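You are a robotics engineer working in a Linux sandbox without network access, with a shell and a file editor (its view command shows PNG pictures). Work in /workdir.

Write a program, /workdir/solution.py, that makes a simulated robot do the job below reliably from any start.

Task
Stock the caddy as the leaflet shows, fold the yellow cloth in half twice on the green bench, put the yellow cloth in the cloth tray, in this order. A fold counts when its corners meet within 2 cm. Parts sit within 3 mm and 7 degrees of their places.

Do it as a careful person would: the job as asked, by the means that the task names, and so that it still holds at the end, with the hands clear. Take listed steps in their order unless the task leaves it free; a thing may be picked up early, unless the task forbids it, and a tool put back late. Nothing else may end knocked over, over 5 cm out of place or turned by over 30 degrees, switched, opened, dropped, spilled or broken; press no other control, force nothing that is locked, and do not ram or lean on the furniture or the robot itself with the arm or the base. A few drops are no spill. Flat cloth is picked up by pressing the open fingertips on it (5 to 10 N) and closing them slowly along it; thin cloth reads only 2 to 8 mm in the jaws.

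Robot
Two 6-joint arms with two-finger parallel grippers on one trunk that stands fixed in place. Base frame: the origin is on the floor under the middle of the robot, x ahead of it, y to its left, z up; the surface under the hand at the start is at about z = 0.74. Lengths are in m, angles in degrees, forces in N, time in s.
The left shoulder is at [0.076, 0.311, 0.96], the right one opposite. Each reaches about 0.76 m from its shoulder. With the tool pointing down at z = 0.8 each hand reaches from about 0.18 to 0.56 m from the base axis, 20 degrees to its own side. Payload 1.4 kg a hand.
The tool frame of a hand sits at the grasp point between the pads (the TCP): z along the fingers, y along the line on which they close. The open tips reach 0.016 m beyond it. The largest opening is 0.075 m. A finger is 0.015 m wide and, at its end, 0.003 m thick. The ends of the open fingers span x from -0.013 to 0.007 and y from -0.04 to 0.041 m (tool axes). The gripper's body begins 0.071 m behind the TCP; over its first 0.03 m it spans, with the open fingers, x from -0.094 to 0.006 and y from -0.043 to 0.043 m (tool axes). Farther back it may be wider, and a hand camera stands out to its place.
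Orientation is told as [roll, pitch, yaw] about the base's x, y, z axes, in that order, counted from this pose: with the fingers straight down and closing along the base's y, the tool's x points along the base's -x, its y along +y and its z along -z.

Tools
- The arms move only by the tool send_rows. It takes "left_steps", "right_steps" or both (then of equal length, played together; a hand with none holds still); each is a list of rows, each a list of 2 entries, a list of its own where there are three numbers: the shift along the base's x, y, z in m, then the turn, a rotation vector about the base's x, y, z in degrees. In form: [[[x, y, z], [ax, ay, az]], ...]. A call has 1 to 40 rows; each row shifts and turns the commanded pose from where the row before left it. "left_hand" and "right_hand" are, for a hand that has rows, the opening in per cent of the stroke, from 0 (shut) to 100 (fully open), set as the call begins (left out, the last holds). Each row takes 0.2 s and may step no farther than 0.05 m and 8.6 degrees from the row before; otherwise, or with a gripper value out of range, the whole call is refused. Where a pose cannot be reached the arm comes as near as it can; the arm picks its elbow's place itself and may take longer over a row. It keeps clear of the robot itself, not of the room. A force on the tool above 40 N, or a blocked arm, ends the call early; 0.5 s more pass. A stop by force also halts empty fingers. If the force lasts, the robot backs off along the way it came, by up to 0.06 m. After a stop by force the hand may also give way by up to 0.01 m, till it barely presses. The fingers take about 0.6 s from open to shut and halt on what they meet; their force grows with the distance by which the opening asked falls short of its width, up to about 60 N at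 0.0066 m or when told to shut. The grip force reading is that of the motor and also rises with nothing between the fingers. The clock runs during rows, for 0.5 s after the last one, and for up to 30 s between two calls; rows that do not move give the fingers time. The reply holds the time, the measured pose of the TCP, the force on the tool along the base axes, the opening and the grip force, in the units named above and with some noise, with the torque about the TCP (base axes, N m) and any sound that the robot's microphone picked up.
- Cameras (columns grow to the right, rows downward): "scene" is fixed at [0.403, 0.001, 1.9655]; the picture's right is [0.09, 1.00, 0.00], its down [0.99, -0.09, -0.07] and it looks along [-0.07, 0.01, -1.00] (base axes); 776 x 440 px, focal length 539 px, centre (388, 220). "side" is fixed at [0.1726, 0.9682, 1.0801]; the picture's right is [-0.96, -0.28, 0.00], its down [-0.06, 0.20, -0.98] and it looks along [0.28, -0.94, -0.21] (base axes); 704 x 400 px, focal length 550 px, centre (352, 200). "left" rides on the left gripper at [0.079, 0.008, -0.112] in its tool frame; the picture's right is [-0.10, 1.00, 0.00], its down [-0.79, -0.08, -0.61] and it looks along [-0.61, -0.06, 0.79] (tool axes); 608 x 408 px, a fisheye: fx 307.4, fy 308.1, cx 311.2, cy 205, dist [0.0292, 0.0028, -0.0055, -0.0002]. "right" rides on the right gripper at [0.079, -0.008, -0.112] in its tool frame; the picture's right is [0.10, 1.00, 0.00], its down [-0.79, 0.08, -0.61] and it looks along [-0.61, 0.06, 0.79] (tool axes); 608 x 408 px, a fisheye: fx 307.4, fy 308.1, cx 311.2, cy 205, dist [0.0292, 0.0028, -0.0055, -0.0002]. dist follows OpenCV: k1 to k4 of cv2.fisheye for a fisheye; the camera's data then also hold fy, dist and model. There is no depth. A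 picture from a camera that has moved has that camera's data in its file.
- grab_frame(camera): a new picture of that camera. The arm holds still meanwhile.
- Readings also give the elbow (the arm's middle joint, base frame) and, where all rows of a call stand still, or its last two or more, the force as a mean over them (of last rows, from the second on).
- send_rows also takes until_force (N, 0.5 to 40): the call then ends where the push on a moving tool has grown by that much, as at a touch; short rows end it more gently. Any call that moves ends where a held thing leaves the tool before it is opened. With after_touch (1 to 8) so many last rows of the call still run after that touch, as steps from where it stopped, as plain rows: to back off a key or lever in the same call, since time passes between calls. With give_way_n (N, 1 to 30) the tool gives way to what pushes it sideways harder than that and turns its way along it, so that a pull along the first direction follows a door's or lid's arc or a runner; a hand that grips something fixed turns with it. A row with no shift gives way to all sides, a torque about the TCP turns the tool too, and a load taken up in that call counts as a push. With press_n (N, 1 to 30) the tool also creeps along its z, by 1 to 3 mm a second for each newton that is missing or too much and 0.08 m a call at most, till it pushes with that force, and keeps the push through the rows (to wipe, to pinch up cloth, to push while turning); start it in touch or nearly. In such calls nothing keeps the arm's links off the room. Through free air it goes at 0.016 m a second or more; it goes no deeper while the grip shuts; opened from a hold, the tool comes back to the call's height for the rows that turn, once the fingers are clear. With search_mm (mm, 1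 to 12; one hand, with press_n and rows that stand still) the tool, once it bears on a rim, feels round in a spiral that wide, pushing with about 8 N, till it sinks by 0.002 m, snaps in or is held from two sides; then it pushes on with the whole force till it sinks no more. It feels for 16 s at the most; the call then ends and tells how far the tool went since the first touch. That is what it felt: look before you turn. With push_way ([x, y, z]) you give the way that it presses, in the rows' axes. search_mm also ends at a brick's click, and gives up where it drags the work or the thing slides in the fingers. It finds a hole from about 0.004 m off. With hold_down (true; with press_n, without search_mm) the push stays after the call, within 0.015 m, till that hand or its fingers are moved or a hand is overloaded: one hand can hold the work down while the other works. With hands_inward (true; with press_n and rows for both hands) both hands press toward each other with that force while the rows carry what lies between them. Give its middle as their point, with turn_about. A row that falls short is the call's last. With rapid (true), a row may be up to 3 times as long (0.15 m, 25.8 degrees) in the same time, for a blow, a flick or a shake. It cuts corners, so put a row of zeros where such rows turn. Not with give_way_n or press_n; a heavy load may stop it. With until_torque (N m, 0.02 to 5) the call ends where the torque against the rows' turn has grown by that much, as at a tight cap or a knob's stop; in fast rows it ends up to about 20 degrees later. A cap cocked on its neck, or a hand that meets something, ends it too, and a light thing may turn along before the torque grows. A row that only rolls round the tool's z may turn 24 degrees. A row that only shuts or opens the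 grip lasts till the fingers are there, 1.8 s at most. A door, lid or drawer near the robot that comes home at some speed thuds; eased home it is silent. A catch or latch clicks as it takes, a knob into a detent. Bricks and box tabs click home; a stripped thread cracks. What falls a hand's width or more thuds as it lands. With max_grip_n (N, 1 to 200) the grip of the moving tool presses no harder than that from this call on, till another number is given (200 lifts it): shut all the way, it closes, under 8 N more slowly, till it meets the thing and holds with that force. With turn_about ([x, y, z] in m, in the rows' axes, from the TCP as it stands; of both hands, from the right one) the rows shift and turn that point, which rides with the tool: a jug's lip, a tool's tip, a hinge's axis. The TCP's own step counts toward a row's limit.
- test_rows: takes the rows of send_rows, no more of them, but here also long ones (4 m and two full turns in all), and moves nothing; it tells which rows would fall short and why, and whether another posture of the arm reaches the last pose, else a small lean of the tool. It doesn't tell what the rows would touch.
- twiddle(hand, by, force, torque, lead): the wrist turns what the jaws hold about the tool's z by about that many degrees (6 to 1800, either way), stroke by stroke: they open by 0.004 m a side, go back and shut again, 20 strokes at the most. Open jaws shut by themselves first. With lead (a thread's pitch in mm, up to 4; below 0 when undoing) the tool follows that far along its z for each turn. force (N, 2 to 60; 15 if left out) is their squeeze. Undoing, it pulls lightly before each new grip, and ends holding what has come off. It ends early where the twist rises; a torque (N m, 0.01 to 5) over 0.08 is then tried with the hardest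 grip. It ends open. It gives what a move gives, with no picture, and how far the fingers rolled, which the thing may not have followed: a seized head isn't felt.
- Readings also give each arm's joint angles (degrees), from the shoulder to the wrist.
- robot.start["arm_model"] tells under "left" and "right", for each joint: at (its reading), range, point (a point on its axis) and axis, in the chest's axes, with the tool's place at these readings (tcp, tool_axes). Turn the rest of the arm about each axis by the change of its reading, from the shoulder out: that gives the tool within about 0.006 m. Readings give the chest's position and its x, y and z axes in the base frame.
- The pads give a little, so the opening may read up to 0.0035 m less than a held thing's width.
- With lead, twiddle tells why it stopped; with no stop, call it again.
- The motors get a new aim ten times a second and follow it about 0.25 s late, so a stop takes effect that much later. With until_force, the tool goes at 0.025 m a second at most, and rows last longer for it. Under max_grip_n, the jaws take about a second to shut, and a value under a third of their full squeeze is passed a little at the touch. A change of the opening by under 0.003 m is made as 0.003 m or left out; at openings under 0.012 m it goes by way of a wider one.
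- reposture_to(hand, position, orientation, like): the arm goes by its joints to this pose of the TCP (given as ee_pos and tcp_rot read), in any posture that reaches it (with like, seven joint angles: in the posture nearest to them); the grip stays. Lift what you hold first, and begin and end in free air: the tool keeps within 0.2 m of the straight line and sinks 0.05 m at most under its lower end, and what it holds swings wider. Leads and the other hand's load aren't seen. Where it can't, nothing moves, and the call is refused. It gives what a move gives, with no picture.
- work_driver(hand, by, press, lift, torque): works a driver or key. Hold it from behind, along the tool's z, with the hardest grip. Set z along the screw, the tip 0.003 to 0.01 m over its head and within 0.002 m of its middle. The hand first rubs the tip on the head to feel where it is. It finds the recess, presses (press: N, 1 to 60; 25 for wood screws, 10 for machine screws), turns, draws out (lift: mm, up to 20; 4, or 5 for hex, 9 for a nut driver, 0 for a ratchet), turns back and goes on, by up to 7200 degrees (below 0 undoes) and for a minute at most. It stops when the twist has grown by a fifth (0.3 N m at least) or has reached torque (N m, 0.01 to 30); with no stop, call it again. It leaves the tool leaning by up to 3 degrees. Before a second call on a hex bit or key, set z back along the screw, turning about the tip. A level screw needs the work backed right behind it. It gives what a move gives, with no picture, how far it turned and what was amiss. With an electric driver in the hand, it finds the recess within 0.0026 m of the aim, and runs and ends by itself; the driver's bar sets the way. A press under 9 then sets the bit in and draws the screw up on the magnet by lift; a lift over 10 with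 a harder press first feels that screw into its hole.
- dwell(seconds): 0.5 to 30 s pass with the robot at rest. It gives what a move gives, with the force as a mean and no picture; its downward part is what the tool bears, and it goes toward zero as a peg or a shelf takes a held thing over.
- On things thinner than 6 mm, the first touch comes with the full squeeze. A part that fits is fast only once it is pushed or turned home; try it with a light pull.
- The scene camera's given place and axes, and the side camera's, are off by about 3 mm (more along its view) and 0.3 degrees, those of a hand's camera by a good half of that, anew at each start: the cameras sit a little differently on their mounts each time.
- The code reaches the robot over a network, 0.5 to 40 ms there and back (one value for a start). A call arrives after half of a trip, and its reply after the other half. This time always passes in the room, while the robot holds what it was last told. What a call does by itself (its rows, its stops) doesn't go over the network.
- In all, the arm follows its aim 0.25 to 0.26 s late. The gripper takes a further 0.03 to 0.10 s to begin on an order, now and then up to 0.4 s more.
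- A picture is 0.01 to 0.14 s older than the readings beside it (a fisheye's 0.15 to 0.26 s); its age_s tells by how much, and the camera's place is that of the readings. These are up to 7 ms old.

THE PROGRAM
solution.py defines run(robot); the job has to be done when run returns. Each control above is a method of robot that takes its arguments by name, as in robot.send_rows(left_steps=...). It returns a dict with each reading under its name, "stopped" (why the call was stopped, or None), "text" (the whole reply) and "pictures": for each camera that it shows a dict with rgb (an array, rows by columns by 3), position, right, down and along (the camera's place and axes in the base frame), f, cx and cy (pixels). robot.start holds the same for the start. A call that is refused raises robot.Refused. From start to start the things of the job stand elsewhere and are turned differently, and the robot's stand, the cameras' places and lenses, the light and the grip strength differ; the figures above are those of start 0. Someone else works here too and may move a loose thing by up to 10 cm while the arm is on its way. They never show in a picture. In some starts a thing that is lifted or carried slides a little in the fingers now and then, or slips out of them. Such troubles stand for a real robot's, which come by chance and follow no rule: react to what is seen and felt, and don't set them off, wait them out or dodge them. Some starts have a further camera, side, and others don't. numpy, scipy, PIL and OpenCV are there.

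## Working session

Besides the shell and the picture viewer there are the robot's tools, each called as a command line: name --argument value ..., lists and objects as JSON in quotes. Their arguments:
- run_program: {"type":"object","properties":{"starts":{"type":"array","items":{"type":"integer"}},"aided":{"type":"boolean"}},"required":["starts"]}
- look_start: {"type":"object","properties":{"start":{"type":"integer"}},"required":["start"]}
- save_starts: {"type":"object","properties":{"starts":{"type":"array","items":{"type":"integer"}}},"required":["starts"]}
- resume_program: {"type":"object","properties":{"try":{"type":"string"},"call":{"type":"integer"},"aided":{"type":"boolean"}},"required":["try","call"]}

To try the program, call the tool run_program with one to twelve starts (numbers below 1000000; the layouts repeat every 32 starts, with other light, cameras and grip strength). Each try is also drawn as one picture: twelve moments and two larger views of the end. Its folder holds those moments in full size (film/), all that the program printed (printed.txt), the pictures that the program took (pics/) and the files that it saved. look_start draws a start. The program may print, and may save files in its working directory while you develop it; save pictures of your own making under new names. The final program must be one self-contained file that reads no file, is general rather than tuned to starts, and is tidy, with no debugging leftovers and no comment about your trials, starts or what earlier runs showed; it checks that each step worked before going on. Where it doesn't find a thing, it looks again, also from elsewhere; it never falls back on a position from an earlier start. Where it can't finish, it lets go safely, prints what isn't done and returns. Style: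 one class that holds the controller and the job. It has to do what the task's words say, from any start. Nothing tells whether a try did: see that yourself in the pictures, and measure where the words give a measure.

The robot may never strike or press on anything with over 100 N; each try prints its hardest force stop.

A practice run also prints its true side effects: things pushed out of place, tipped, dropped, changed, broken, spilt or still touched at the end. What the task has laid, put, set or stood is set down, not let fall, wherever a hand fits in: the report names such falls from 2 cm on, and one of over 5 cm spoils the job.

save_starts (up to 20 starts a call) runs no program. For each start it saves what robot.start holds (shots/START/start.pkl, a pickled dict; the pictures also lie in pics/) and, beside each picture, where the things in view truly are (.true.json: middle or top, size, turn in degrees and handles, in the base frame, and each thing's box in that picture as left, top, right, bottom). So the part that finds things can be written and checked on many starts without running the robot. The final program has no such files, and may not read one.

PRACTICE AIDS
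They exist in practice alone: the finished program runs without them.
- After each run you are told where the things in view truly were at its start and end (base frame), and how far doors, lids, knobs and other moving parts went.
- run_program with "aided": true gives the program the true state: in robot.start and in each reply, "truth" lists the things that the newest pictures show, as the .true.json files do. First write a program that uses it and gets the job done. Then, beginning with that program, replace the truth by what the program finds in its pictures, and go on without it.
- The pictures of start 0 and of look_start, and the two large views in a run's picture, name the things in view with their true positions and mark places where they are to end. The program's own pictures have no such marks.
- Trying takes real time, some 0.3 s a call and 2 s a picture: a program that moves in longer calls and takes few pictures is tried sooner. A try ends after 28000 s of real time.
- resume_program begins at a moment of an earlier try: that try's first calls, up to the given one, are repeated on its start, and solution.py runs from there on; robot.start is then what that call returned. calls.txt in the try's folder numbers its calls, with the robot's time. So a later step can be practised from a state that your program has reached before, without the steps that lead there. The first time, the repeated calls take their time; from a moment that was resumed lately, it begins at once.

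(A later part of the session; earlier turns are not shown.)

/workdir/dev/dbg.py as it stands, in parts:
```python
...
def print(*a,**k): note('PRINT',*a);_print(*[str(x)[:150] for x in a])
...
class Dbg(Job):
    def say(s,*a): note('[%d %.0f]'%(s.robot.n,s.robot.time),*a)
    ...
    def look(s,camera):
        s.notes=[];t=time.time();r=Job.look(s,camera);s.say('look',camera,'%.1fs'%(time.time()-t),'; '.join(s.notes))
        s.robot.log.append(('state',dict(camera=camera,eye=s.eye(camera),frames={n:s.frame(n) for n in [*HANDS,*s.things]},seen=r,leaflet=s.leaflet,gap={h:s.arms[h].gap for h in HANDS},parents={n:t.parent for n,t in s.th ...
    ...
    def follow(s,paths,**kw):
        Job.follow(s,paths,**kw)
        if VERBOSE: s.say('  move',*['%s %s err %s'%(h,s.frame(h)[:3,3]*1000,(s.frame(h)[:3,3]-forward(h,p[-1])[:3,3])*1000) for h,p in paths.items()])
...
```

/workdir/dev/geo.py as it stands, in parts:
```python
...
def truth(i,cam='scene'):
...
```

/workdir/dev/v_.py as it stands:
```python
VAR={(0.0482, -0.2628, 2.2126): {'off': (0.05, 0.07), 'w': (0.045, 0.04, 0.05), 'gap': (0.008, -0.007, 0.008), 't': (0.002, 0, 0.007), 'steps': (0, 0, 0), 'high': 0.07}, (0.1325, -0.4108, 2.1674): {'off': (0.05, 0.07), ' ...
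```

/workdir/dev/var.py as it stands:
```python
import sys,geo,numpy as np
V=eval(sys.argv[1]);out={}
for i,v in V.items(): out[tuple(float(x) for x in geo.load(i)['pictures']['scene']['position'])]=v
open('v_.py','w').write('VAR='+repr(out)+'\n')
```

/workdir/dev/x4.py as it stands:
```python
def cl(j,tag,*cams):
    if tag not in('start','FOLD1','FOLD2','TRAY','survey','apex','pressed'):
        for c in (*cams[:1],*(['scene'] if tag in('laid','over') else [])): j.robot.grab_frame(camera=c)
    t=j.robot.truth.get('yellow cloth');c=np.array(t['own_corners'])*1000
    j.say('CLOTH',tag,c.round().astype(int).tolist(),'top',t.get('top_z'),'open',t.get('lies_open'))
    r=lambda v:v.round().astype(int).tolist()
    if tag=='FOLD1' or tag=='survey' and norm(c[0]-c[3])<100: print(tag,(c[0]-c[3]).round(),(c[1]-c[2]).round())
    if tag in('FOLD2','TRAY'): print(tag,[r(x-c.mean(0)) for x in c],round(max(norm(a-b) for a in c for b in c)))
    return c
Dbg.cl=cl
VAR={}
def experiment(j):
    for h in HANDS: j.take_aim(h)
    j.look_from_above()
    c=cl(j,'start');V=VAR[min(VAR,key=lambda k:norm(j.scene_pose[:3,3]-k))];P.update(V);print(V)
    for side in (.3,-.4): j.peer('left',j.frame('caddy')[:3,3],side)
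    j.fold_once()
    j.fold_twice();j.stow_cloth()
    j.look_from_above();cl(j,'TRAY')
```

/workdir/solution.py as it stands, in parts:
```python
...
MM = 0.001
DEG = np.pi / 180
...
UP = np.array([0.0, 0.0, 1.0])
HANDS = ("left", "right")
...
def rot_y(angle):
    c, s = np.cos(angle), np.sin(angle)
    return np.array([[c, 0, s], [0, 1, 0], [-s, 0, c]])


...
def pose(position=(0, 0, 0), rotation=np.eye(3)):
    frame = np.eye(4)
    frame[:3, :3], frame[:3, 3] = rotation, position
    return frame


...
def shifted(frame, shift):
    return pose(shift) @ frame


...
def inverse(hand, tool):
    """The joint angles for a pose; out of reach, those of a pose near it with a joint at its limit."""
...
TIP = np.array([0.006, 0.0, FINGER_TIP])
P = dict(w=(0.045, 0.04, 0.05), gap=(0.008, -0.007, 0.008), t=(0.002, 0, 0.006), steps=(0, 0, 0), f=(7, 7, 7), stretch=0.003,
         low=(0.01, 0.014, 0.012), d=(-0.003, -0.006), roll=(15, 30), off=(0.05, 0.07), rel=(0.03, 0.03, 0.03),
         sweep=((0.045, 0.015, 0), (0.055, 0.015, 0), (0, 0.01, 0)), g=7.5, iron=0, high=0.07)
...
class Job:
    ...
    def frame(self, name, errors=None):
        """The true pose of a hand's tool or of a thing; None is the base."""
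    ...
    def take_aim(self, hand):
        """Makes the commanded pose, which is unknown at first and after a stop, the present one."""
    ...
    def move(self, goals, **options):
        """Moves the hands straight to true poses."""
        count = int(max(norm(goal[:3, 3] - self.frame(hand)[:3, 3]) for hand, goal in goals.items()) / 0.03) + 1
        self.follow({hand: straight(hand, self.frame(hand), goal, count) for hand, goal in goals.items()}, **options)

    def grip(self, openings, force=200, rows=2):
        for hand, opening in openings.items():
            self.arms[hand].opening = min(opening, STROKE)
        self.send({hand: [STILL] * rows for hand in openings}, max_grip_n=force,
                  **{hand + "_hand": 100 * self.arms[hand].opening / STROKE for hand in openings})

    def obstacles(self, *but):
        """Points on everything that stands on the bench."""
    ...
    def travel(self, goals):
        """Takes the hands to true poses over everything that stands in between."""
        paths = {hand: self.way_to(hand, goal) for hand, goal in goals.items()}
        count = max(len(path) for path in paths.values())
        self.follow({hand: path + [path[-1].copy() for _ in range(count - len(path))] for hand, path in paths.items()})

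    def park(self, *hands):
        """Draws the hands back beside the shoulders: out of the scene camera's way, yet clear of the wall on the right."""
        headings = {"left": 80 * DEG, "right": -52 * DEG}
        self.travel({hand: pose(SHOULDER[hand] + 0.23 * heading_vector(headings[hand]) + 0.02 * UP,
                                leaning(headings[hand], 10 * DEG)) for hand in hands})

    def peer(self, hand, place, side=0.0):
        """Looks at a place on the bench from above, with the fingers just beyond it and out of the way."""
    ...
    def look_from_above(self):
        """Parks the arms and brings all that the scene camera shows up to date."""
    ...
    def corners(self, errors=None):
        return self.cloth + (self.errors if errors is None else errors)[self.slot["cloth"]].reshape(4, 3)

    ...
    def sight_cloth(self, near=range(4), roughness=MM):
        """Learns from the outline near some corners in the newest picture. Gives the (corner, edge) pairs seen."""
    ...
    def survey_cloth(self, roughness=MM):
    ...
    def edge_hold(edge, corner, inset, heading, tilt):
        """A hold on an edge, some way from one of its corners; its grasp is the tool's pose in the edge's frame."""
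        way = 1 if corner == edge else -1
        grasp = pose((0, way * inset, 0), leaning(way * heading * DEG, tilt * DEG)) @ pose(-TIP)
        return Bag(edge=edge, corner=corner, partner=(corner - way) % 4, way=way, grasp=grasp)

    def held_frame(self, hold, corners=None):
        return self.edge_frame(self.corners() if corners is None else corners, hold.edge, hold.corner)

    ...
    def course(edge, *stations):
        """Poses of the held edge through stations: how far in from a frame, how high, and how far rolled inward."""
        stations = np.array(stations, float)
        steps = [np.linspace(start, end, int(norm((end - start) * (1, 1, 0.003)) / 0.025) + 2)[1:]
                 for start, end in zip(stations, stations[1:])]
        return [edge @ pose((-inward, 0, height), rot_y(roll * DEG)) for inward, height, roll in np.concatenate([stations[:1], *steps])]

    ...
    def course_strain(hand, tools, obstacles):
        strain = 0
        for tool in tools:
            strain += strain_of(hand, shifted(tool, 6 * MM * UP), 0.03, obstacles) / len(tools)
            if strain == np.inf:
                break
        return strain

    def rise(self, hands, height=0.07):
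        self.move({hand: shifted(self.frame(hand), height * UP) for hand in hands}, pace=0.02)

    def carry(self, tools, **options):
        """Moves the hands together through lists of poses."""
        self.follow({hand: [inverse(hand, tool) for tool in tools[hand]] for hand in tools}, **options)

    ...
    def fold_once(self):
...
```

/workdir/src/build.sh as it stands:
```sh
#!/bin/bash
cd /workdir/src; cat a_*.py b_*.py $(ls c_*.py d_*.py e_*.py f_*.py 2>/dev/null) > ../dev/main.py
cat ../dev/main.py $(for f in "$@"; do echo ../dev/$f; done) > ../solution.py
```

View /workdir/v/a.png

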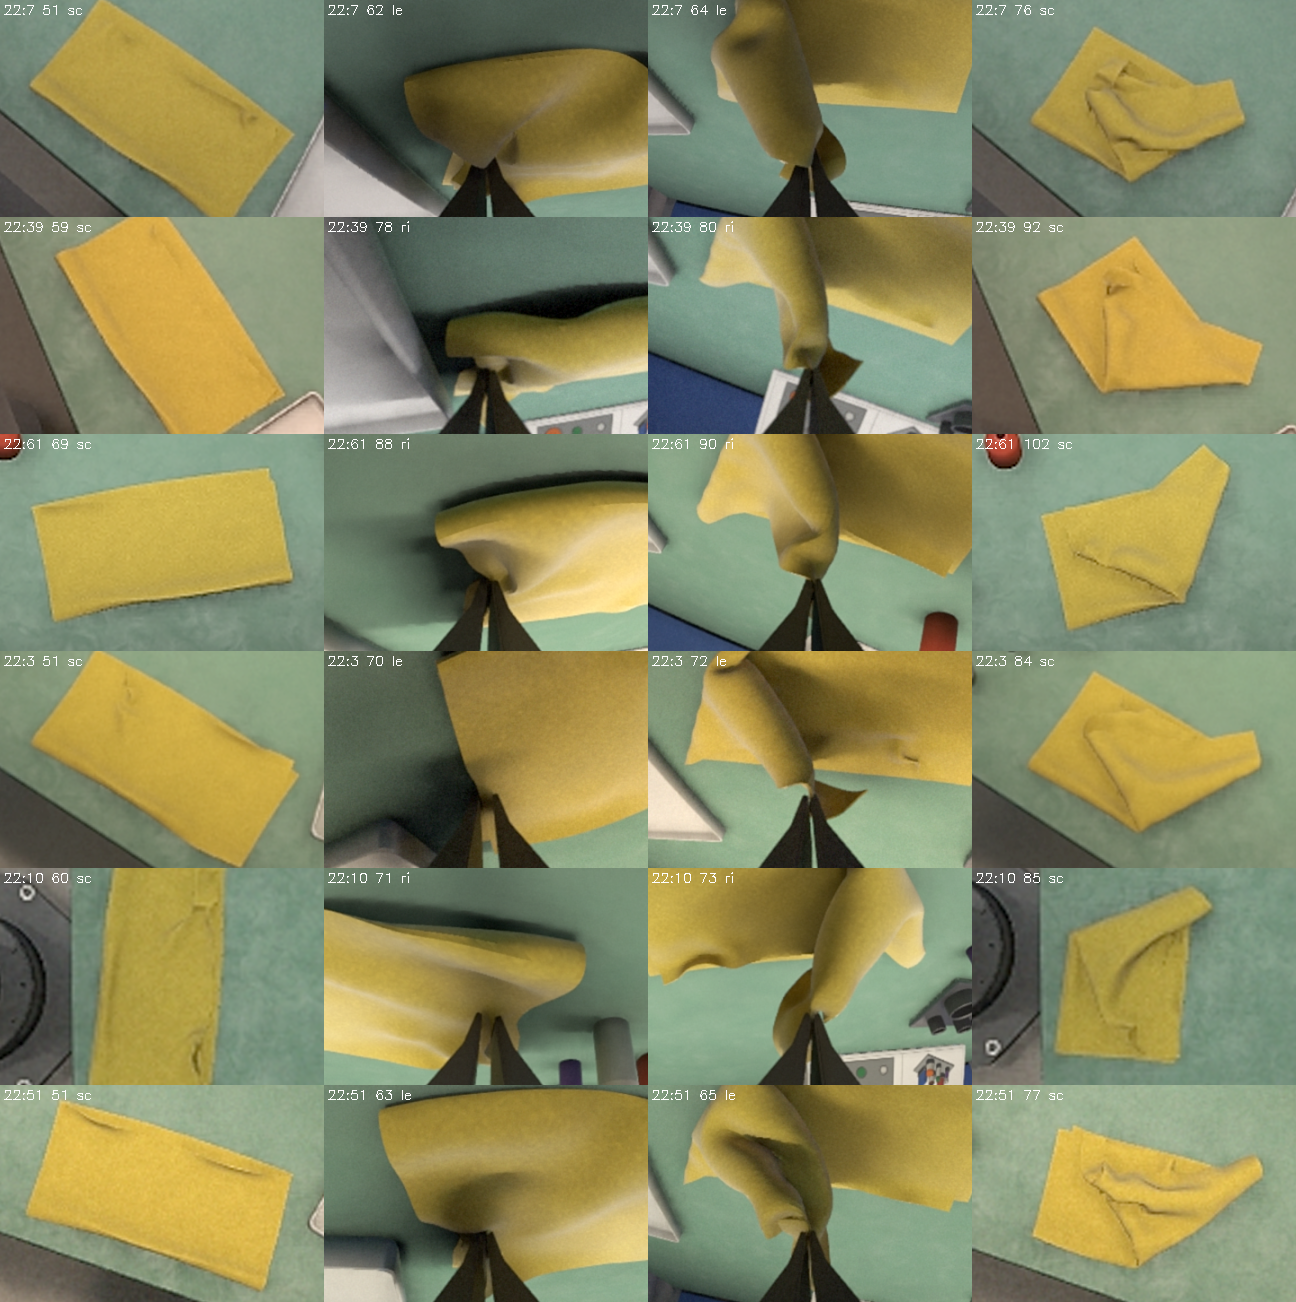

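```bash
cd /workdir/dev; cat > x5.py <<'E'
def trial(j,hand,edge,corner,inset=.07,tilt=0,w=.045,gap=.008,lean=4,f=7,g=7.5,plough=0,lift=True,tag='',turn=0):
    for tl in (tilt,tilt+10,tilt+20,tilt+30,tilt+40):
        hold=j.edge_hold(edge,corner,inset,-90,tl)
        def goal(h,gp=gap,ln=lean): return {hand:shifted(j.held_frame(hold)@pose((gp,0,0),rot_y(ln*DEG))@pose((-w/2,0,0))@hold.grasp,h*UP)}
        if j.course_strain(hand,[goal(0)[hand],goal(.06)[hand]],j.obstacles())<np.inf: break
    else: j.say('SKIP');return
    j.grip({hand:w});j.travel(goal(.11))
    for h in (.04,None):
        j.look(hand);j.sight_cloth(roughness=2.5*MM)
        if h: j.move(goal(h),pace=.02)
    j.move(goal(.012),pace=.02);push=(-f*UP,TIP)
    j.move(goal(0),pace=.006,push=push,settle=2)
    j.robot.grab_frame(camera=hand);n0=j.robot.n;c0=np.array(j.robot.truth['yellow cloth']['own_corners'])
    if plough:
        j.follow({hand:[inverse(hand,goal(0,gap-plough*k/4,lean+turn*k/4)[hand]) for k in range(1,5)]},pace=.006,push=push,pushing=True,settle=2)
    j.robot.grab_frame(camera=hand) if plough else None
    j.grip({hand:0},force=g,rows=12 if g<8 else 6);soft=j.arms[hand].gap;j.grip({hand:0});firm=j.arms[hand].gap
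    j.robot.grab_frame(camera=hand)
    E=j.held_frame(hold);d=w/2-gap+plough;res='-'
    if lift:
        try:
            j.carry({hand:[x@hold.grasp for x in j.course(E,(d+.003,.018,0),(.06,.09,0))]},pace=.015)
            j.robot.grab_frame(camera=hand);c=np.array(j.robot.truth['yellow cloth']['own_corners'])
            top,bot=(1,2) if edge==0 else (0,3)
            res='top %d bot %d'%(1000*(c[top,2]-.74),1000*(c[bot,2]-.74))+(' BOTH' if c[bot,2]>.765 else ' one' if c[top,2]>.77 else ' none')
            j.carry({hand:[x@hold.grasp for x in j.course(E,(.06,.09,0),(d-.008,.03,0),(d-.012,.006,0))]},pace=.015)
        except RuntimeError: res+=' lost'
    else: j.move({hand:shifted(j.frame(hand),.004*UP)})
    j.say('TRIAL',n0,tag,hand[0],'in %d tilt %d w %d gap %d lean %g f %d g %d pl %d'%(inset*1000,tl,w*1000,gap*1000,lean,f,g,plough*1000),'soft %.1f firm %.1f'%(soft*1000,firm*1000),res)
    j.grip({hand:.03},rows=3);j.rise([hand],.06)
def experiment(j):
    for h in HANDS: j.take_aim(h)
    j.look_from_above()
    c=cl(j,'start');V=VAR[min(VAR,key=lambda k:norm(j.scene_pose[:3,3]-k))];P.update(V['P'])
    for side in (.3,-.4): j.peer('left',j.frame('caddy')[:3,3],side)
    if V['pre']:
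        j.survey_cloth()
        for hand,edge,corner in (('right',0,1),('left',2,2)):
            for side in (.25,-.25): j.peer(hand,j.corners().mean(0),side);j.sight_cloth()
            trial(j,hand,edge,corner,lean=2.5,lift=False,tag='pre');j.park(hand)
    j.fold_once()
    for k,t in enumerate(V['T']):
        j.survey_cloth(2.5*MM);cl(j,'FOLD1' if k==0 else 'survey')
        hand,edge,corner=(('right',0,1),('left',2,2))[k%2]
        trial(j,hand,edge,corner,tag='P' if V['pre'] and k<2 else 'N' if k<2 else 'again',**t)
E
cat > mk.py <<'E'
import random;random.seed(1)
M=dict(a=dict(),b=dict(lean=7),c=dict(w=.06,gap=.006,lean=6,plough=.02),d=dict(f=14,g=25),e=dict(w=.04,gap=-.012,lean=1,f=14,g=25),f=dict(w=.065,lean=4.5),
 h=dict(w=.055,lean=6,f=14,g=25),i=dict(w=.045,gap=.006,lean=8,plough=.015,f=10,g=25))
plan={7:'0 ab ch',39:'1 aa dd',29:'0 cd af',61:'1 dd ee',3:'0 ef bi',35:'1 bb hh',26:'0 hi ca',58:'0 ba fd',10:'0 dc he',42:'1 ad cc',19:'0 fe ib',51:'0 ih dc'}
V={}
for s,p in plan.items():
    m=p[2:].replace(' ','')
    V[s]=dict(P=dict(off=(random.choice((.05,.06)),.07)),pre=int(p[0]),T=[dict(M[x],inset=.07 if k<2 else .045) for k,x in enumerate(m)])
print(V)
E
python var.py "$(python mk.py)"; sed -i "s/    if tag=='FOLD1' or tag=='survey' and norm(c\[0\]-c\[3\])<100/    if tag=='FOLD1'/" x4.py; ../src/build.sh dbg.py x4.py x5.py v_.py; python -m py_compile ../solution.py
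```

```text
(no output)
```

run_program --starts '[7,39,29,61,3,35,26,58,10,42,19,51]' --aided true

```text
start 7: the program ran to its end; ended at 221 s after 123 calls; force stops 0; side effects: none; picture: runs/023_start7/film.png
truly, at the start (base frame, m): caddy middle [0.574, 0.314, 0.757], turned 98.0 degrees; blue tissue pack middle [0.458, 0.481, 0.775], turned 38.0 degrees; red air blower middle [0.371, 0.548, 0.797], turned 51.0 degrees; dropper bottle middle [0.38, 0.383, 0.787], turned 57.0 degrees; purple inspection torch middle [0.302, 0.396, 0.775], turned -173.0 degrees; swab tube middle [0.286, 0.45, 0.779], turned 27.0 degrees; finger cot jar middle [0.385, 0.454, 0.77], turned -137.0 degrees; yellow cloth middle [0.488, 0.025, 0.742], its own corners [[0.329, 0.161, 0.741], [0.353, -0.134, 0.741], [0.646, -0.095, 0.741], [0.625, 0.171, 0.741]], 95% lying open; green bench top [0.63, 0.05, 0.74], turned 90.0 degrees; cloth tray top [0.421, -0.315, 0.744], turned 101.0 degrees; cloth tray middle [0.421, -0.315, 0.751], turned -79.0 degrees
truly, at the end (base frame, m): caddy middle [0.574, 0.314, 0.757], turned 98.0 degrees; blue tissue pack middle [0.458, 0.481, 0.775], turned 38.0 degrees; red air blower middle [0.371, 0.548, 0.797], turned 51.0 degrees; dropper bottle middle [0.38, 0.383, 0.787], turned 57.0 degrees; purple inspection torch middle [0.302, 0.396, 0.775], turned -173.0 degrees; swab tube middle [0.286, 0.45, 0.779], turned 27.0 degrees; finger cot jar middle [0.385, 0.454, 0.77], turned -137.0 degrees; yellow cloth middle [0.387, -0.033, 0.743], its own corners [[0.409, 0.11, 0.759], [0.397, -0.177, 0.745], [0.449, -0.182, 0.741], [0.468, 0.108, 0.741]], 50% lying open; green bench top [0.63, 0.05, 0.74], turned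 90.0 degrees; cloth tray top [0.421, -0.315, 0.744], turned 101.0 degrees; cloth tray middle [0.421, -0.315, 0.751], turned -79.0 degrees; caddy leaflet middle [0.797, 0.17, 0.873], turned -82.0 degrees
FOLD1 [-56. -12.  11.] [-48.  10.  15.]

start 39: the program ran to its end; ended at 295 s after 162 calls; force stops 0; side effects: none; picture: runs/023_start39/film.png
truly, at the start (base frame, m): caddy middle [0.574, 0.314, 0.757], turned 98.0 degrees; blue tissue pack middle [0.458, 0.481, 0.775], turned 38.0 degrees; red air blower middle [0.371, 0.548, 0.797], turned 51.0 degrees; dropper bottle middle [0.38, 0.383, 0.787], turned 57.0 degrees; purple inspection torch middle [0.302, 0.396, 0.775], turned -173.0 degrees; swab tube middle [0.286, 0.45, 0.779], turned 27.0 degrees; finger cot jar middle [0.385, 0.454, 0.77], turned -137.0 degrees; yellow cloth middle [0.488, 0.025, 0.742], its own corners [[0.329, 0.161, 0.741], [0.353, -0.134, 0.741], [0.646, -0.095, 0.741], [0.625, 0.171, 0.741]], 95% lying open; green bench top [0.63, 0.05, 0.74], turned 90.0 degrees; cloth tray top [0.421, -0.315, 0.744], turned 101.0 degrees; cloth tray middle [0.421, -0.315, 0.751], turned -79.0 degrees
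truly, at the end (base frame, m): caddy middle [0.574, 0.314, 0.757], turned 98.0 degrees; blue tissue pack middle [0.458, 0.481, 0.775], turned 38.0 degrees; red air blower middle [0.371, 0.548, 0.797], turned 51.0 degrees; dropper bottle middle [0.38, 0.383, 0.787], turned 57.0 degrees; purple inspection torch middle [0.302, 0.396, 0.775], turned -173.0 degrees; swab tube middle [0.286, 0.45, 0.779], turned 27.0 degrees; finger cot jar middle [0.385, 0.454, 0.77], turned -137.0 degrees; yellow cloth middle [0.393, -0.021, 0.742], its own corners [[0.455, 0.124, 0.749], [0.47, -0.161, 0.751], [0.466, -0.161, 0.741], [0.447, 0.13, 0.741]], 50% lying open; green bench top [0.63, 0.05, 0.74], turned 90.0 degrees; cloth tray top [0.421, -0.315, 0.744], turned 101.0 degrees; cloth tray middle [0.421, -0.315, 0.751], turned -79.0 degrees; caddy leaflet middle [0.797, 0.17, 0.873], turned -82.0 degrees
FOLD1 [ -9. -12.   2.] [ 3. -1. 10.]

start 29: the program ran to its end; ended at 221 s after 124 calls; force stops 0; side effects: none; picture: runs/023_start29/film.png
truly, at the start (base frame, m): caddy middle [0.534, 0.373, 0.757], turned -53.0 degrees; blue tissue pack middle [0.345, 0.459, 0.775], turned 62.0 degrees; red air blower middle [0.509, 0.14, 0.797], turned 52.0 degrees; dropper bottle middle [0.343, 0.284, 0.787], turned 119.0 degrees; purple inspection torch middle [0.33, 0.197, 0.775], turned -144.0 degrees; swab tube middle [0.423, 0.214, 0.779], turned 150.0 degrees; finger cot jar middle [0.249, 0.204, 0.77], turned 116.0 degrees; yellow cloth middle [0.425, -0.063, 0.742], its own corners [[0.256, 0.06, 0.741], [0.303, -0.232, 0.741], [0.592, -0.171, 0.741], [0.551, 0.093, 0.741]], 95% lying open; green bench top [0.63, -0.05, 0.74], turned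 90.0 degrees; cloth tray top [0.536, -0.376, 0.744], turned 111.0 degrees; red grating case middle [0.4, 0.91, 0.749], turned -98.0 degrees
truly, at the end (base frame, m): caddy middle [0.534, 0.373, 0.757], turned -53.0 degrees; blue tissue pack middle [0.345, 0.459, 0.775], turned 62.0 degrees; red air blower middle [0.509, 0.14, 0.797], turned 52.0 degrees; dropper bottle middle [0.343, 0.284, 0.787], turned 119.0 degrees; purple inspection torch middle [0.33, 0.197, 0.775], turned -144.0 degrees; swab tube middle [0.423, 0.214, 0.779], turned 150.0 degrees; finger cot jar middle [0.249, 0.204, 0.77], turned 116.0 degrees; yellow cloth middle [0.378, -0.073, 0.743], its own corners [[0.447, 0.072, 0.751], [0.43, -0.21, 0.75], [0.438, -0.217, 0.741], [0.442, 0.076, 0.741]], 49% lying open; green bench top [0.63, -0.05, 0.74], turned 90.0 degrees; cloth tray top [0.536, -0.376, 0.744], turned 111.0 degrees; caddy leaflet middle [0.772, 0.23, 0.873], turned -93.0 degrees; cloth tray middle [0.536, -0.376, 0.751], turned -69.0 degrees
FOLD1 [  5. -12.  12.] [-4.  8. 11.]

start 61: the program ran to its end; ended at 287 s after 162 calls; force stops 0; side effects: none; picture: runs/023_start61/film.png
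truly, at the start (base frame, m): caddy middle [0.534, 0.373, 0.757], turned -53.0 degrees; blue tissue pack middle [0.345, 0.459, 0.775], turned 62.0 degrees; red air blower middle [0.509, 0.14, 0.797], turned 52.0 degrees; dropper bottle middle [0.343, 0.284, 0.787], turned 119.0 degrees; purple inspection torch middle [0.33, 0.197, 0.775], turned -144.0 degrees; swab tube middle [0.423, 0.214, 0.779], turned 150.0 degrees; finger cot jar middle [0.249, 0.204, 0.77], turned 116.0 degrees; yellow cloth middle [0.425, -0.063, 0.742], its own corners [[0.256, 0.06, 0.741], [0.303, -0.232, 0.741], [0.592, -0.171, 0.741], [0.551, 0.093, 0.741]], 95% lying open; green bench top [0.63, -0.05, 0.74], turned 90.0 degrees; cloth tray top [0.536, -0.376, 0.744], turned 111.0 degrees; cloth tray middle [0.536, -0.376, 0.751], turned -69.0 degrees
truly, at the end (base frame, m): caddy middle [0.534, 0.373, 0.757], turned -53.0 degrees; blue tissue pack middle [0.345, 0.459, 0.775], turned 62.0 degrees; red air blower middle [0.509, 0.14, 0.797], turned 52.0 degrees; dropper bottle middle [0.343, 0.284, 0.787], turned 119.0 degrees; purple inspection torch middle [0.33, 0.197, 0.775], turned -144.0 degrees; swab tube middle [0.423, 0.214, 0.779], turned 150.0 degrees; finger cot jar middle [0.249, 0.204, 0.77], turned 116.0 degrees; yellow cloth middle [0.382, -0.07, 0.743], its own corners [[0.45, 0.067, 0.744], [0.45, -0.204, 0.743], [0.459, -0.207, 0.741], [0.438, 0.079, 0.741]], 50% lying open; green bench top [0.63, -0.05, 0.74], turned 90.0 degrees; cloth tray top [0.536, -0.376, 0.744], turned 111.0 degrees; caddy leaflet middle [0.772, 0.23, 0.873], turned -93.0 degrees; cloth tray middle [0.536, -0.376, 0.751], turned -69.0 degrees
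FOLD1 [  2. -13.   9.] [-1. 14.  1.]

start 3: the program ran to its end; ended at 216 s after 123 calls; force stops 0; side effects: none; picture: runs/023_start3/film.png
truly, at the start (base frame, m): caddy middle [0.551, 0.327, 0.757], turned 92.0 degrees; blue tissue pack middle [0.369, 0.578, 0.775], turned -3.0 degrees; red air blower middle [0.496, 0.544, 0.797], turned -48.0 degrees; dropper bottle middle [0.377, 0.332, 0.787], turned 12.0 degrees; purple inspection torch middle [0.445, 0.308, 0.775], turned 104.0 degrees; swab tube middle [0.417, 0.39, 0.779], turned 87.0 degrees; finger cot jar middle [0.325, 0.434, 0.77], turned 38.0 degrees; yellow cloth middle [0.471, 0.031, 0.742], its own corners [[0.326, 0.181, 0.741], [0.321, -0.115, 0.741], [0.617, -0.104, 0.741], [0.622, 0.163, 0.741]], 95% lying open; green bench top [0.68, 0.05, 0.74], turned 90.0 degrees; cloth tray top [0.537, -0.242, 0.744], turned 102.0 degrees; cloth tray middle [0.537, -0.242, 0.751], turned -78.0 degrees
truly, at the end (base frame, m): caddy middle [0.551, 0.327, 0.757], turned 92.0 degrees; blue tissue pack middle [0.369, 0.578, 0.775], turned -3.0 degrees; red air blower middle [0.496, 0.544, 0.797], turned -48.0 degrees; dropper bottle middle [0.377, 0.332, 0.787], turned 12.0 degrees; purple inspection torch middle [0.445, 0.308, 0.775], turned 104.0 degrees; swab tube middle [0.417, 0.39, 0.779], turned 87.0 degrees; finger cot jar middle [0.325, 0.434, 0.77], turned 38.0 degrees; yellow cloth middle [0.416, 0.036, 0.742], its own corners [[0.485, 0.179, 0.747], [0.481, -0.112, 0.746], [0.482, -0.112, 0.741], [0.485, 0.182, 0.741]], 49% lying open; green bench top [0.68, 0.05, 0.74], turned 90.0 degrees; cloth tray top [0.537, -0.242, 0.744], turned 102.0 degrees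; cloth tray middle [0.537, -0.242, 0.751], turned -78.0 degrees; caddy leaflet middle [0.883, 0.289, 0.873], turned -85.0 degrees
FOLD1 [-33.  -1.   3.] [ 8. 11.  4.]

start 35: the program ran to its end; ended at 287 s after 161 calls; force stops 0; side effects: none; picture: runs/023_start35/film.png
truly, at the start (base frame, m): caddy middle [0.551, 0.327, 0.757], turned 92.0 degrees; blue tissue pack middle [0.369, 0.579, 0.775], turned -3.0 degrees; red air blower middle [0.496, 0.544, 0.797], turned -48.0 degrees; dropper bottle middle [0.377, 0.333, 0.787], turned 12.0 degrees; purple inspection torch middle [0.444, 0.308, 0.775], turned 104.0 degrees; swab tube middle [0.417, 0.39, 0.779], turned 87.0 degrees; finger cot jar middle [0.325, 0.434, 0.77], turned 38.0 degrees; yellow cloth middle [0.471, 0.031, 0.742], its own corners [[0.326, 0.182, 0.741], [0.321, -0.114, 0.741], [0.617, -0.104, 0.741], [0.622, 0.163, 0.741]], 95% lying open; green bench top [0.68, 0.05, 0.74], turned 90.0 degrees; cloth tray top [0.537, -0.241, 0.744], turned 102.0 degrees; cloth tray middle [0.537, -0.241, 0.751], turned -78.0 degrees
truly, at the end (base frame, m): caddy middle [0.551, 0.327, 0.757], turned 92.0 degrees; blue tissue pack middle [0.369, 0.579, 0.775], turned -3.0 degrees; red air blower middle [0.496, 0.544, 0.797], turned -48.0 degrees; dropper bottle middle [0.377, 0.333, 0.787], turned 12.0 degrees; purple inspection torch middle [0.444, 0.308, 0.775], turned 104.0 degrees; swab tube middle [0.417, 0.39, 0.779], turned 87.0 degrees; finger cot jar middle [0.325, 0.434, 0.77], turned 38.0 degrees; yellow cloth middle [0.432, 0.049, 0.743], its own corners [[0.477, 0.199, 0.751], [0.512, -0.091, 0.743], [0.52, -0.09, 0.741], [0.488, 0.203, 0.741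]], 51% lying open; green bench top [0.68, 0.05, 0.74], turned 90.0 degrees; cloth tray top [0.537, -0.241, 0.744], turned 102.0 degrees; cloth tray middle [0.537, -0.241, 0.751], turned -78.0 degrees; caddy leaflet middle [0.883, 0.289, 0.873], turned -85.0 degrees
FOLD1 [-21.  -5.   3.] [ 5. 16.  4.]

start 26: the program ran to its end; ended at 229 s after 126 calls; force stops 0; side effects: none; picture: runs/023_start26/film.png
truly, at the start (base frame, m): caddy middle [0.504, 0.213, 0.757], turned -114.0 degrees; blue tissue pack middle [0.373, 0.302, 0.775], turned 168.0 degrees; red air blower middle [0.433, 0.499, 0.797], turned -83.0 degrees; dropper bottle middle [0.304, 0.25, 0.787], turned 143.0 degrees; purple inspection torch middle [0.32, 0.43, 0.775], turned -65.0 degrees; swab tube middle [0.527, 0.37, 0.779], turned -106.0 degrees; finger cot jar middle [0.291, 0.146, 0.77], turned -176.0 degrees; yellow cloth middle [0.488, -0.074, 0.742], its own corners [[0.318, 0.048, 0.741], [0.367, -0.244, 0.741], [0.655, -0.181, 0.741], [0.613, 0.083, 0.741]], 95% lying open; green bench top [0.63, -0.05, 0.74], turned 90.0 degrees; cloth tray top [0.424, -0.403, 0.744], turned 93.0 degrees; caddy leaflet middle [0.73, 0.203, 0.873], turned -88.0 degrees
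truly, at the end (base frame, m): caddy middle [0.504, 0.213, 0.757], turned -114.0 degrees; blue tissue pack middle [0.373, 0.302, 0.775], turned 168.0 degrees; red air blower middle [0.433, 0.499, 0.797], turned -83.0 degrees; dropper bottle middle [0.304, 0.25, 0.787], turned 143.0 degrees; purple inspection torch middle [0.32, 0.43, 0.775], turned -65.0 degrees; swab tube middle [0.527, 0.37, 0.779], turned -106.0 degrees; finger cot jar middle [0.291, 0.146, 0.77], turned -176.0 degrees; yellow cloth middle [0.377, -0.125, 0.743], its own corners [[0.438, 0.01, 0.761], [0.451, -0.261, 0.743], [0.449, -0.263, 0.741], [0.429, 0.018, 0.741]], 49% lying open; green bench top [0.63, -0.05, 0.74], turned 90.0 degrees; cloth tray top [0.424, -0.403, 0.744], turned 93.0 degrees; cloth tray middle [0.424, -0.403, 0.751], turned -87.0 degrees; caddy leaflet middle [0.73, 0.203, 0.873], turned -88.0 degrees
FOLD1 [  0. -11.  12.] [-22.  13.  25.]

start 58: the program ran to its end; ended at 222 s after 121 calls; force stops 0; side effects: none; picture: runs/023_start58/film.png
truly, at the start (base frame, m): caddy middle [0.504, 0.213, 0.757], turned -114.0 degrees; blue tissue pack middle [0.373, 0.302, 0.775], turned 168.0 degrees; red air blower middle [0.433, 0.5, 0.797], turned -83.0 degrees; dropper bottle middle [0.304, 0.25, 0.787], turned 143.0 degrees; purple inspection torch middle [0.319, 0.43, 0.775], turned -65.0 degrees; swab tube middle [0.527, 0.371, 0.779], turned -106.0 degrees; finger cot jar middle [0.291, 0.146, 0.77], turned -176.0 degrees; yellow cloth middle [0.488, -0.074, 0.742], its own corners [[0.318, 0.048, 0.741], [0.367, -0.244, 0.741], [0.655, -0.18, 0.741], [0.612, 0.083, 0.741]], 95% lying open; green bench top [0.63, -0.05, 0.74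], turned 90.0 degrees; cloth tray top [0.424, -0.403, 0.744], turned 93.0 degrees; caddy leaflet middle [0.73, 0.203, 0.873], turned -88.0 degrees
truly, at the end (base frame, m): caddy middle [0.504, 0.213, 0.757], turned -114.0 degrees; blue tissue pack middle [0.373, 0.302, 0.775], turned 168.0 degrees; red air blower middle [0.433, 0.5, 0.797], turned -83.0 degrees; dropper bottle middle [0.304, 0.25, 0.787], turned 143.0 degrees; purple inspection torch middle [0.319, 0.43, 0.775], turned -65.0 degrees; swab tube middle [0.527, 0.371, 0.779], turned -106.0 degrees; finger cot jar middle [0.291, 0.146, 0.77], turned -176.0 degrees; yellow cloth middle [0.359, -0.064, 0.743], its own corners [[0.428, 0.072, 0.75], [0.415, -0.211, 0.742], [0.428, -0.21, 0.741], [0.423, 0.084, 0.741]], 49% lying open; green bench top [0.63, -0.05, 0.74], turned 90.0 degrees; cloth tray top [0.424, -0.403, 0.744], turned 93.0 degrees; cloth tray middle [0.424, -0.403, 0.751], turned -87.0 degrees; caddy leaflet middle [0.73, 0.203, 0.873], turned -88.0 degrees
FOLD1 [  2. -13.  10.] [-2. 17.  5.]

start 10: the program ran to its end; ended at 237 s after 124 calls; force stops 0; side effects: none; picture: runs/023_start10/film.png
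truly, at the start (base frame, m): caddy middle [0.67, 0.238, 0.757], turned 75.0 degrees; blue tissue pack middle [0.498, 0.405, 0.775], turned -140.0 degrees; red air blower middle [0.507, 0.227, 0.797], turned 137.0 degrees; dropper bottle middle [0.409, 0.38, 0.787], turned 135.0 degrees; purple inspection torch middle [0.526, 0.155, 0.775], turned -29.0 degrees; swab tube middle [0.462, 0.164, 0.779], turned -123.0 degrees; finger cot jar middle [0.405, 0.234, 0.77], turned 8.0 degrees; yellow cloth middle [0.601, -0.083, 0.742], its own corners [[0.459, 0.07, 0.741], [0.449, -0.226, 0.741], [0.744, -0.221, 0.741], [0.754, 0.046, 0.741]], 94% lying open; green bench top [0.73, -0.05, 0.74], turned 90.0 degrees; cloth tray top [0.573, -0.418, 0.744], turned 97.0 degrees
truly, at the end (base frame, m): caddy middle [0.67, 0.238, 0.757], turned 75.0 degrees; blue tissue pack middle [0.498, 0.405, 0.775], turned -140.0 degrees; red air blower middle [0.507, 0.227, 0.797], turned 137.0 degrees; dropper bottle middle [0.409, 0.38, 0.787], turned 135.0 degrees; purple inspection torch middle [0.526, 0.155, 0.775], turned -29.0 degrees; swab tube middle [0.462, 0.164, 0.779], turned -123.0 degrees; finger cot jar middle [0.405, 0.234, 0.77], turned 8.0 degrees; yellow cloth middle [0.448, -0.071, 0.743], its own corners [[0.46, 0.054, 0.76], [0.462, -0.21, 0.746], [0.517, -0.211, 0.741], [0.504, 0.08, 0.741]], 46% lying open; green bench top [0.73, -0.05, 0.74], turned 90.0 degrees; cloth tray top [0.573, -0.418, 0.744], turned 97.0 degrees
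FOLD1 [-65. -16.   5.] [-44.   9.  12.]

start 42: the program ran to its end; ended at 293 s after 152 calls; force stops 0; side effects: none; picture: runs/023_start42/film.png
truly, at the start (base frame, m): caddy middle [0.67, 0.238, 0.757], turned 75.0 degrees; blue tissue pack middle [0.497, 0.405, 0.775], turned -139.0 degrees; red air blower middle [0.507, 0.227, 0.797], turned 137.0 degrees; dropper bottle middle [0.408, 0.38, 0.787], turned 135.0 degrees; purple inspection torch middle [0.526, 0.155, 0.775], turned -29.0 degrees; swab tube middle [0.462, 0.164, 0.779], turned -123.0 degrees; finger cot jar middle [0.405, 0.234, 0.77], turned 8.0 degrees; yellow cloth middle [0.601, -0.083, 0.742], its own corners [[0.459, 0.07, 0.741], [0.449, -0.225, 0.741], [0.744, -0.22, 0.741], [0.754, 0.046, 0.741]], 94% lying open; green bench top [0.73, -0.05, 0.74], turned 90.0 degrees; cloth tray top [0.573, -0.418, 0.744], turned 97.0 degrees
truly, at the end (base frame, m): caddy middle [0.67, 0.238, 0.757], turned 75.0 degrees; blue tissue pack middle [0.497, 0.405, 0.775], turned -139.0 degrees; red air blower middle [0.507, 0.227, 0.797], turned 137.0 degrees; dropper bottle middle [0.408, 0.38, 0.787], turned 135.0 degrees; purple inspection torch middle [0.526, 0.155, 0.775], turned -29.0 degrees; swab tube middle [0.462, 0.164, 0.779], turned -123.0 degrees; finger cot jar middle [0.405, 0.234, 0.77], turned 8.0 degrees; yellow cloth middle [0.461, -0.014, 0.744], its own corners [[0.545, 0.1, 0.742], [0.515, -0.151, 0.742], [0.516, -0.144, 0.747], [0.536, 0.089, 0.743]], 47% lying open; green bench top [0.73, -0.05, 0.74], turned 90.0 degrees; cloth tray top [0.573, -0.418, 0.744], turned 97.0 degrees; caddy leaflet middle [0.927, 0.131, 0.873], turned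 -107.0 degrees; cloth tray middle [0.573, -0.418, 0.751], turned -83.0 degrees
FOLD1 [ 4. -5.  7.] [3. 5. 6.]

start 19: the program ran to its end; ended at 233 s after 123 calls; force stops 0; side effects: none; picture: runs/023_start19/film.png
truly, at the start (base frame, m): caddy middle [0.698, 0.357, 0.757], turned -88.0 degrees; blue tissue pack middle [0.523, 0.41, 0.775], turned -113.0 degrees; red air blower middle [0.421, 0.367, 0.797], turned 42.0 degrees; dropper bottle middle [0.451, 0.275, 0.787], turned -1.0 degrees; purple inspection torch middle [0.411, 0.49, 0.775], turned 164.0 degrees; swab tube middle [0.499, 0.317, 0.779], turned 59.0 degrees; finger cot jar middle [0.585, 0.281, 0.77], turned 53.0 degrees; yellow cloth middle [0.593, 0.027, 0.742], its own corners [[0.424, 0.15, 0.741], [0.471, -0.142, 0.741], [0.76, -0.081, 0.741], [0.718, 0.183, 0.741]], 95% lying open; green bench top [0.73, 0.05, 0.74], turned 90.0 degrees; cloth tray top [0.532, -0.316, 0.744], turned 75.0 degrees
truly, at the end (base frame, m): caddy middle [0.698, 0.357, 0.757], turned -88.0 degrees; blue tissue pack middle [0.523, 0.41, 0.775], turned -113.0 degrees; red air blower middle [0.421, 0.367, 0.797], turned 42.0 degrees; dropper bottle middle [0.451, 0.275, 0.787], turned -1.0 degrees; purple inspection torch middle [0.411, 0.49, 0.775], turned 164.0 degrees; swab tube middle [0.499, 0.317, 0.779], turned 59.0 degrees; finger cot jar middle [0.585, 0.281, 0.77], turned 53.0 degrees; yellow cloth middle [0.451, 0.004, 0.743], its own corners [[0.519, 0.146, 0.753], [0.519, -0.14, 0.749], [0.516, -0.143, 0.741], [0.521, 0.143, 0.75]], 50% lying open; green bench top [0.73, 0.05, 0.74], turned 90.0 degrees; cloth tray top [0.532, -0.316, 0.744], turned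 75.0 degrees; cloth tray middle [0.532, -0.316, 0.751], turned -105.0 degrees
FOLD1 [-10. -10.  20.] [1. 4. 6.]

start 51: the program ran to its end; ended at 240 s after 125 calls; force stops 0; side effects: none; picture: runs/023_start51/film.png
truly, at the start (base frame, m): caddy middle [0.698, 0.357, 0.757], turned -88.0 degrees; blue tissue pack middle [0.523, 0.41, 0.775], turned -113.0 degrees; red air blower middle [0.421, 0.367, 0.797], turned 42.0 degrees; dropper bottle middle [0.451, 0.275, 0.787], turned -1.0 degrees; purple inspection torch middle [0.411, 0.49, 0.775], turned 164.0 degrees; swab tube middle [0.499, 0.317, 0.779], turned 59.0 degrees; finger cot jar middle [0.585, 0.281, 0.77], turned 53.0 degrees; yellow cloth middle [0.593, 0.027, 0.742], its own corners [[0.424, 0.15, 0.741], [0.471, -0.142, 0.741], [0.76, -0.081, 0.741], [0.718, 0.183, 0.741]], 95% lying open; green bench top [0.73, 0.05, 0.74], turned 90.0 degrees; cloth tray top [0.532, -0.316, 0.744], turned 75.0 degrees; cloth tray middle [0.532, -0.316, 0.751], turned -105.0 degrees
truly, at the end (base frame, m): caddy middle [0.698, 0.357, 0.757], turned -88.0 degrees; blue tissue pack middle [0.523, 0.41, 0.775], turned -113.0 degrees; red air blower middle [0.421, 0.367, 0.797], turned 42.0 degrees; dropper bottle middle [0.451, 0.275, 0.787], turned -1.0 degrees; purple inspection torch middle [0.411, 0.49, 0.775], turned 164.0 degrees; swab tube middle [0.499, 0.317, 0.779], turned 59.0 degrees; finger cot jar middle [0.585, 0.281, 0.77], turned 53.0 degrees; yellow cloth middle [0.471, 0.001, 0.744], its own corners [[0.548, 0.125, 0.763], [0.503, -0.143, 0.745], [0.518, -0.151, 0.744], [0.555, 0.133, 0.741]], 49% lying open; green bench top [0.73, 0.05, 0.74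], turned 90.0 degrees; cloth tray top [0.532, -0.316, 0.744], turned 75.0 degrees; cloth tray middle [0.532, -0.316, 0.751], turned -105.0 degrees
FOLD1 [ -4. -15.   2.] [-4. 12.  8.]
```

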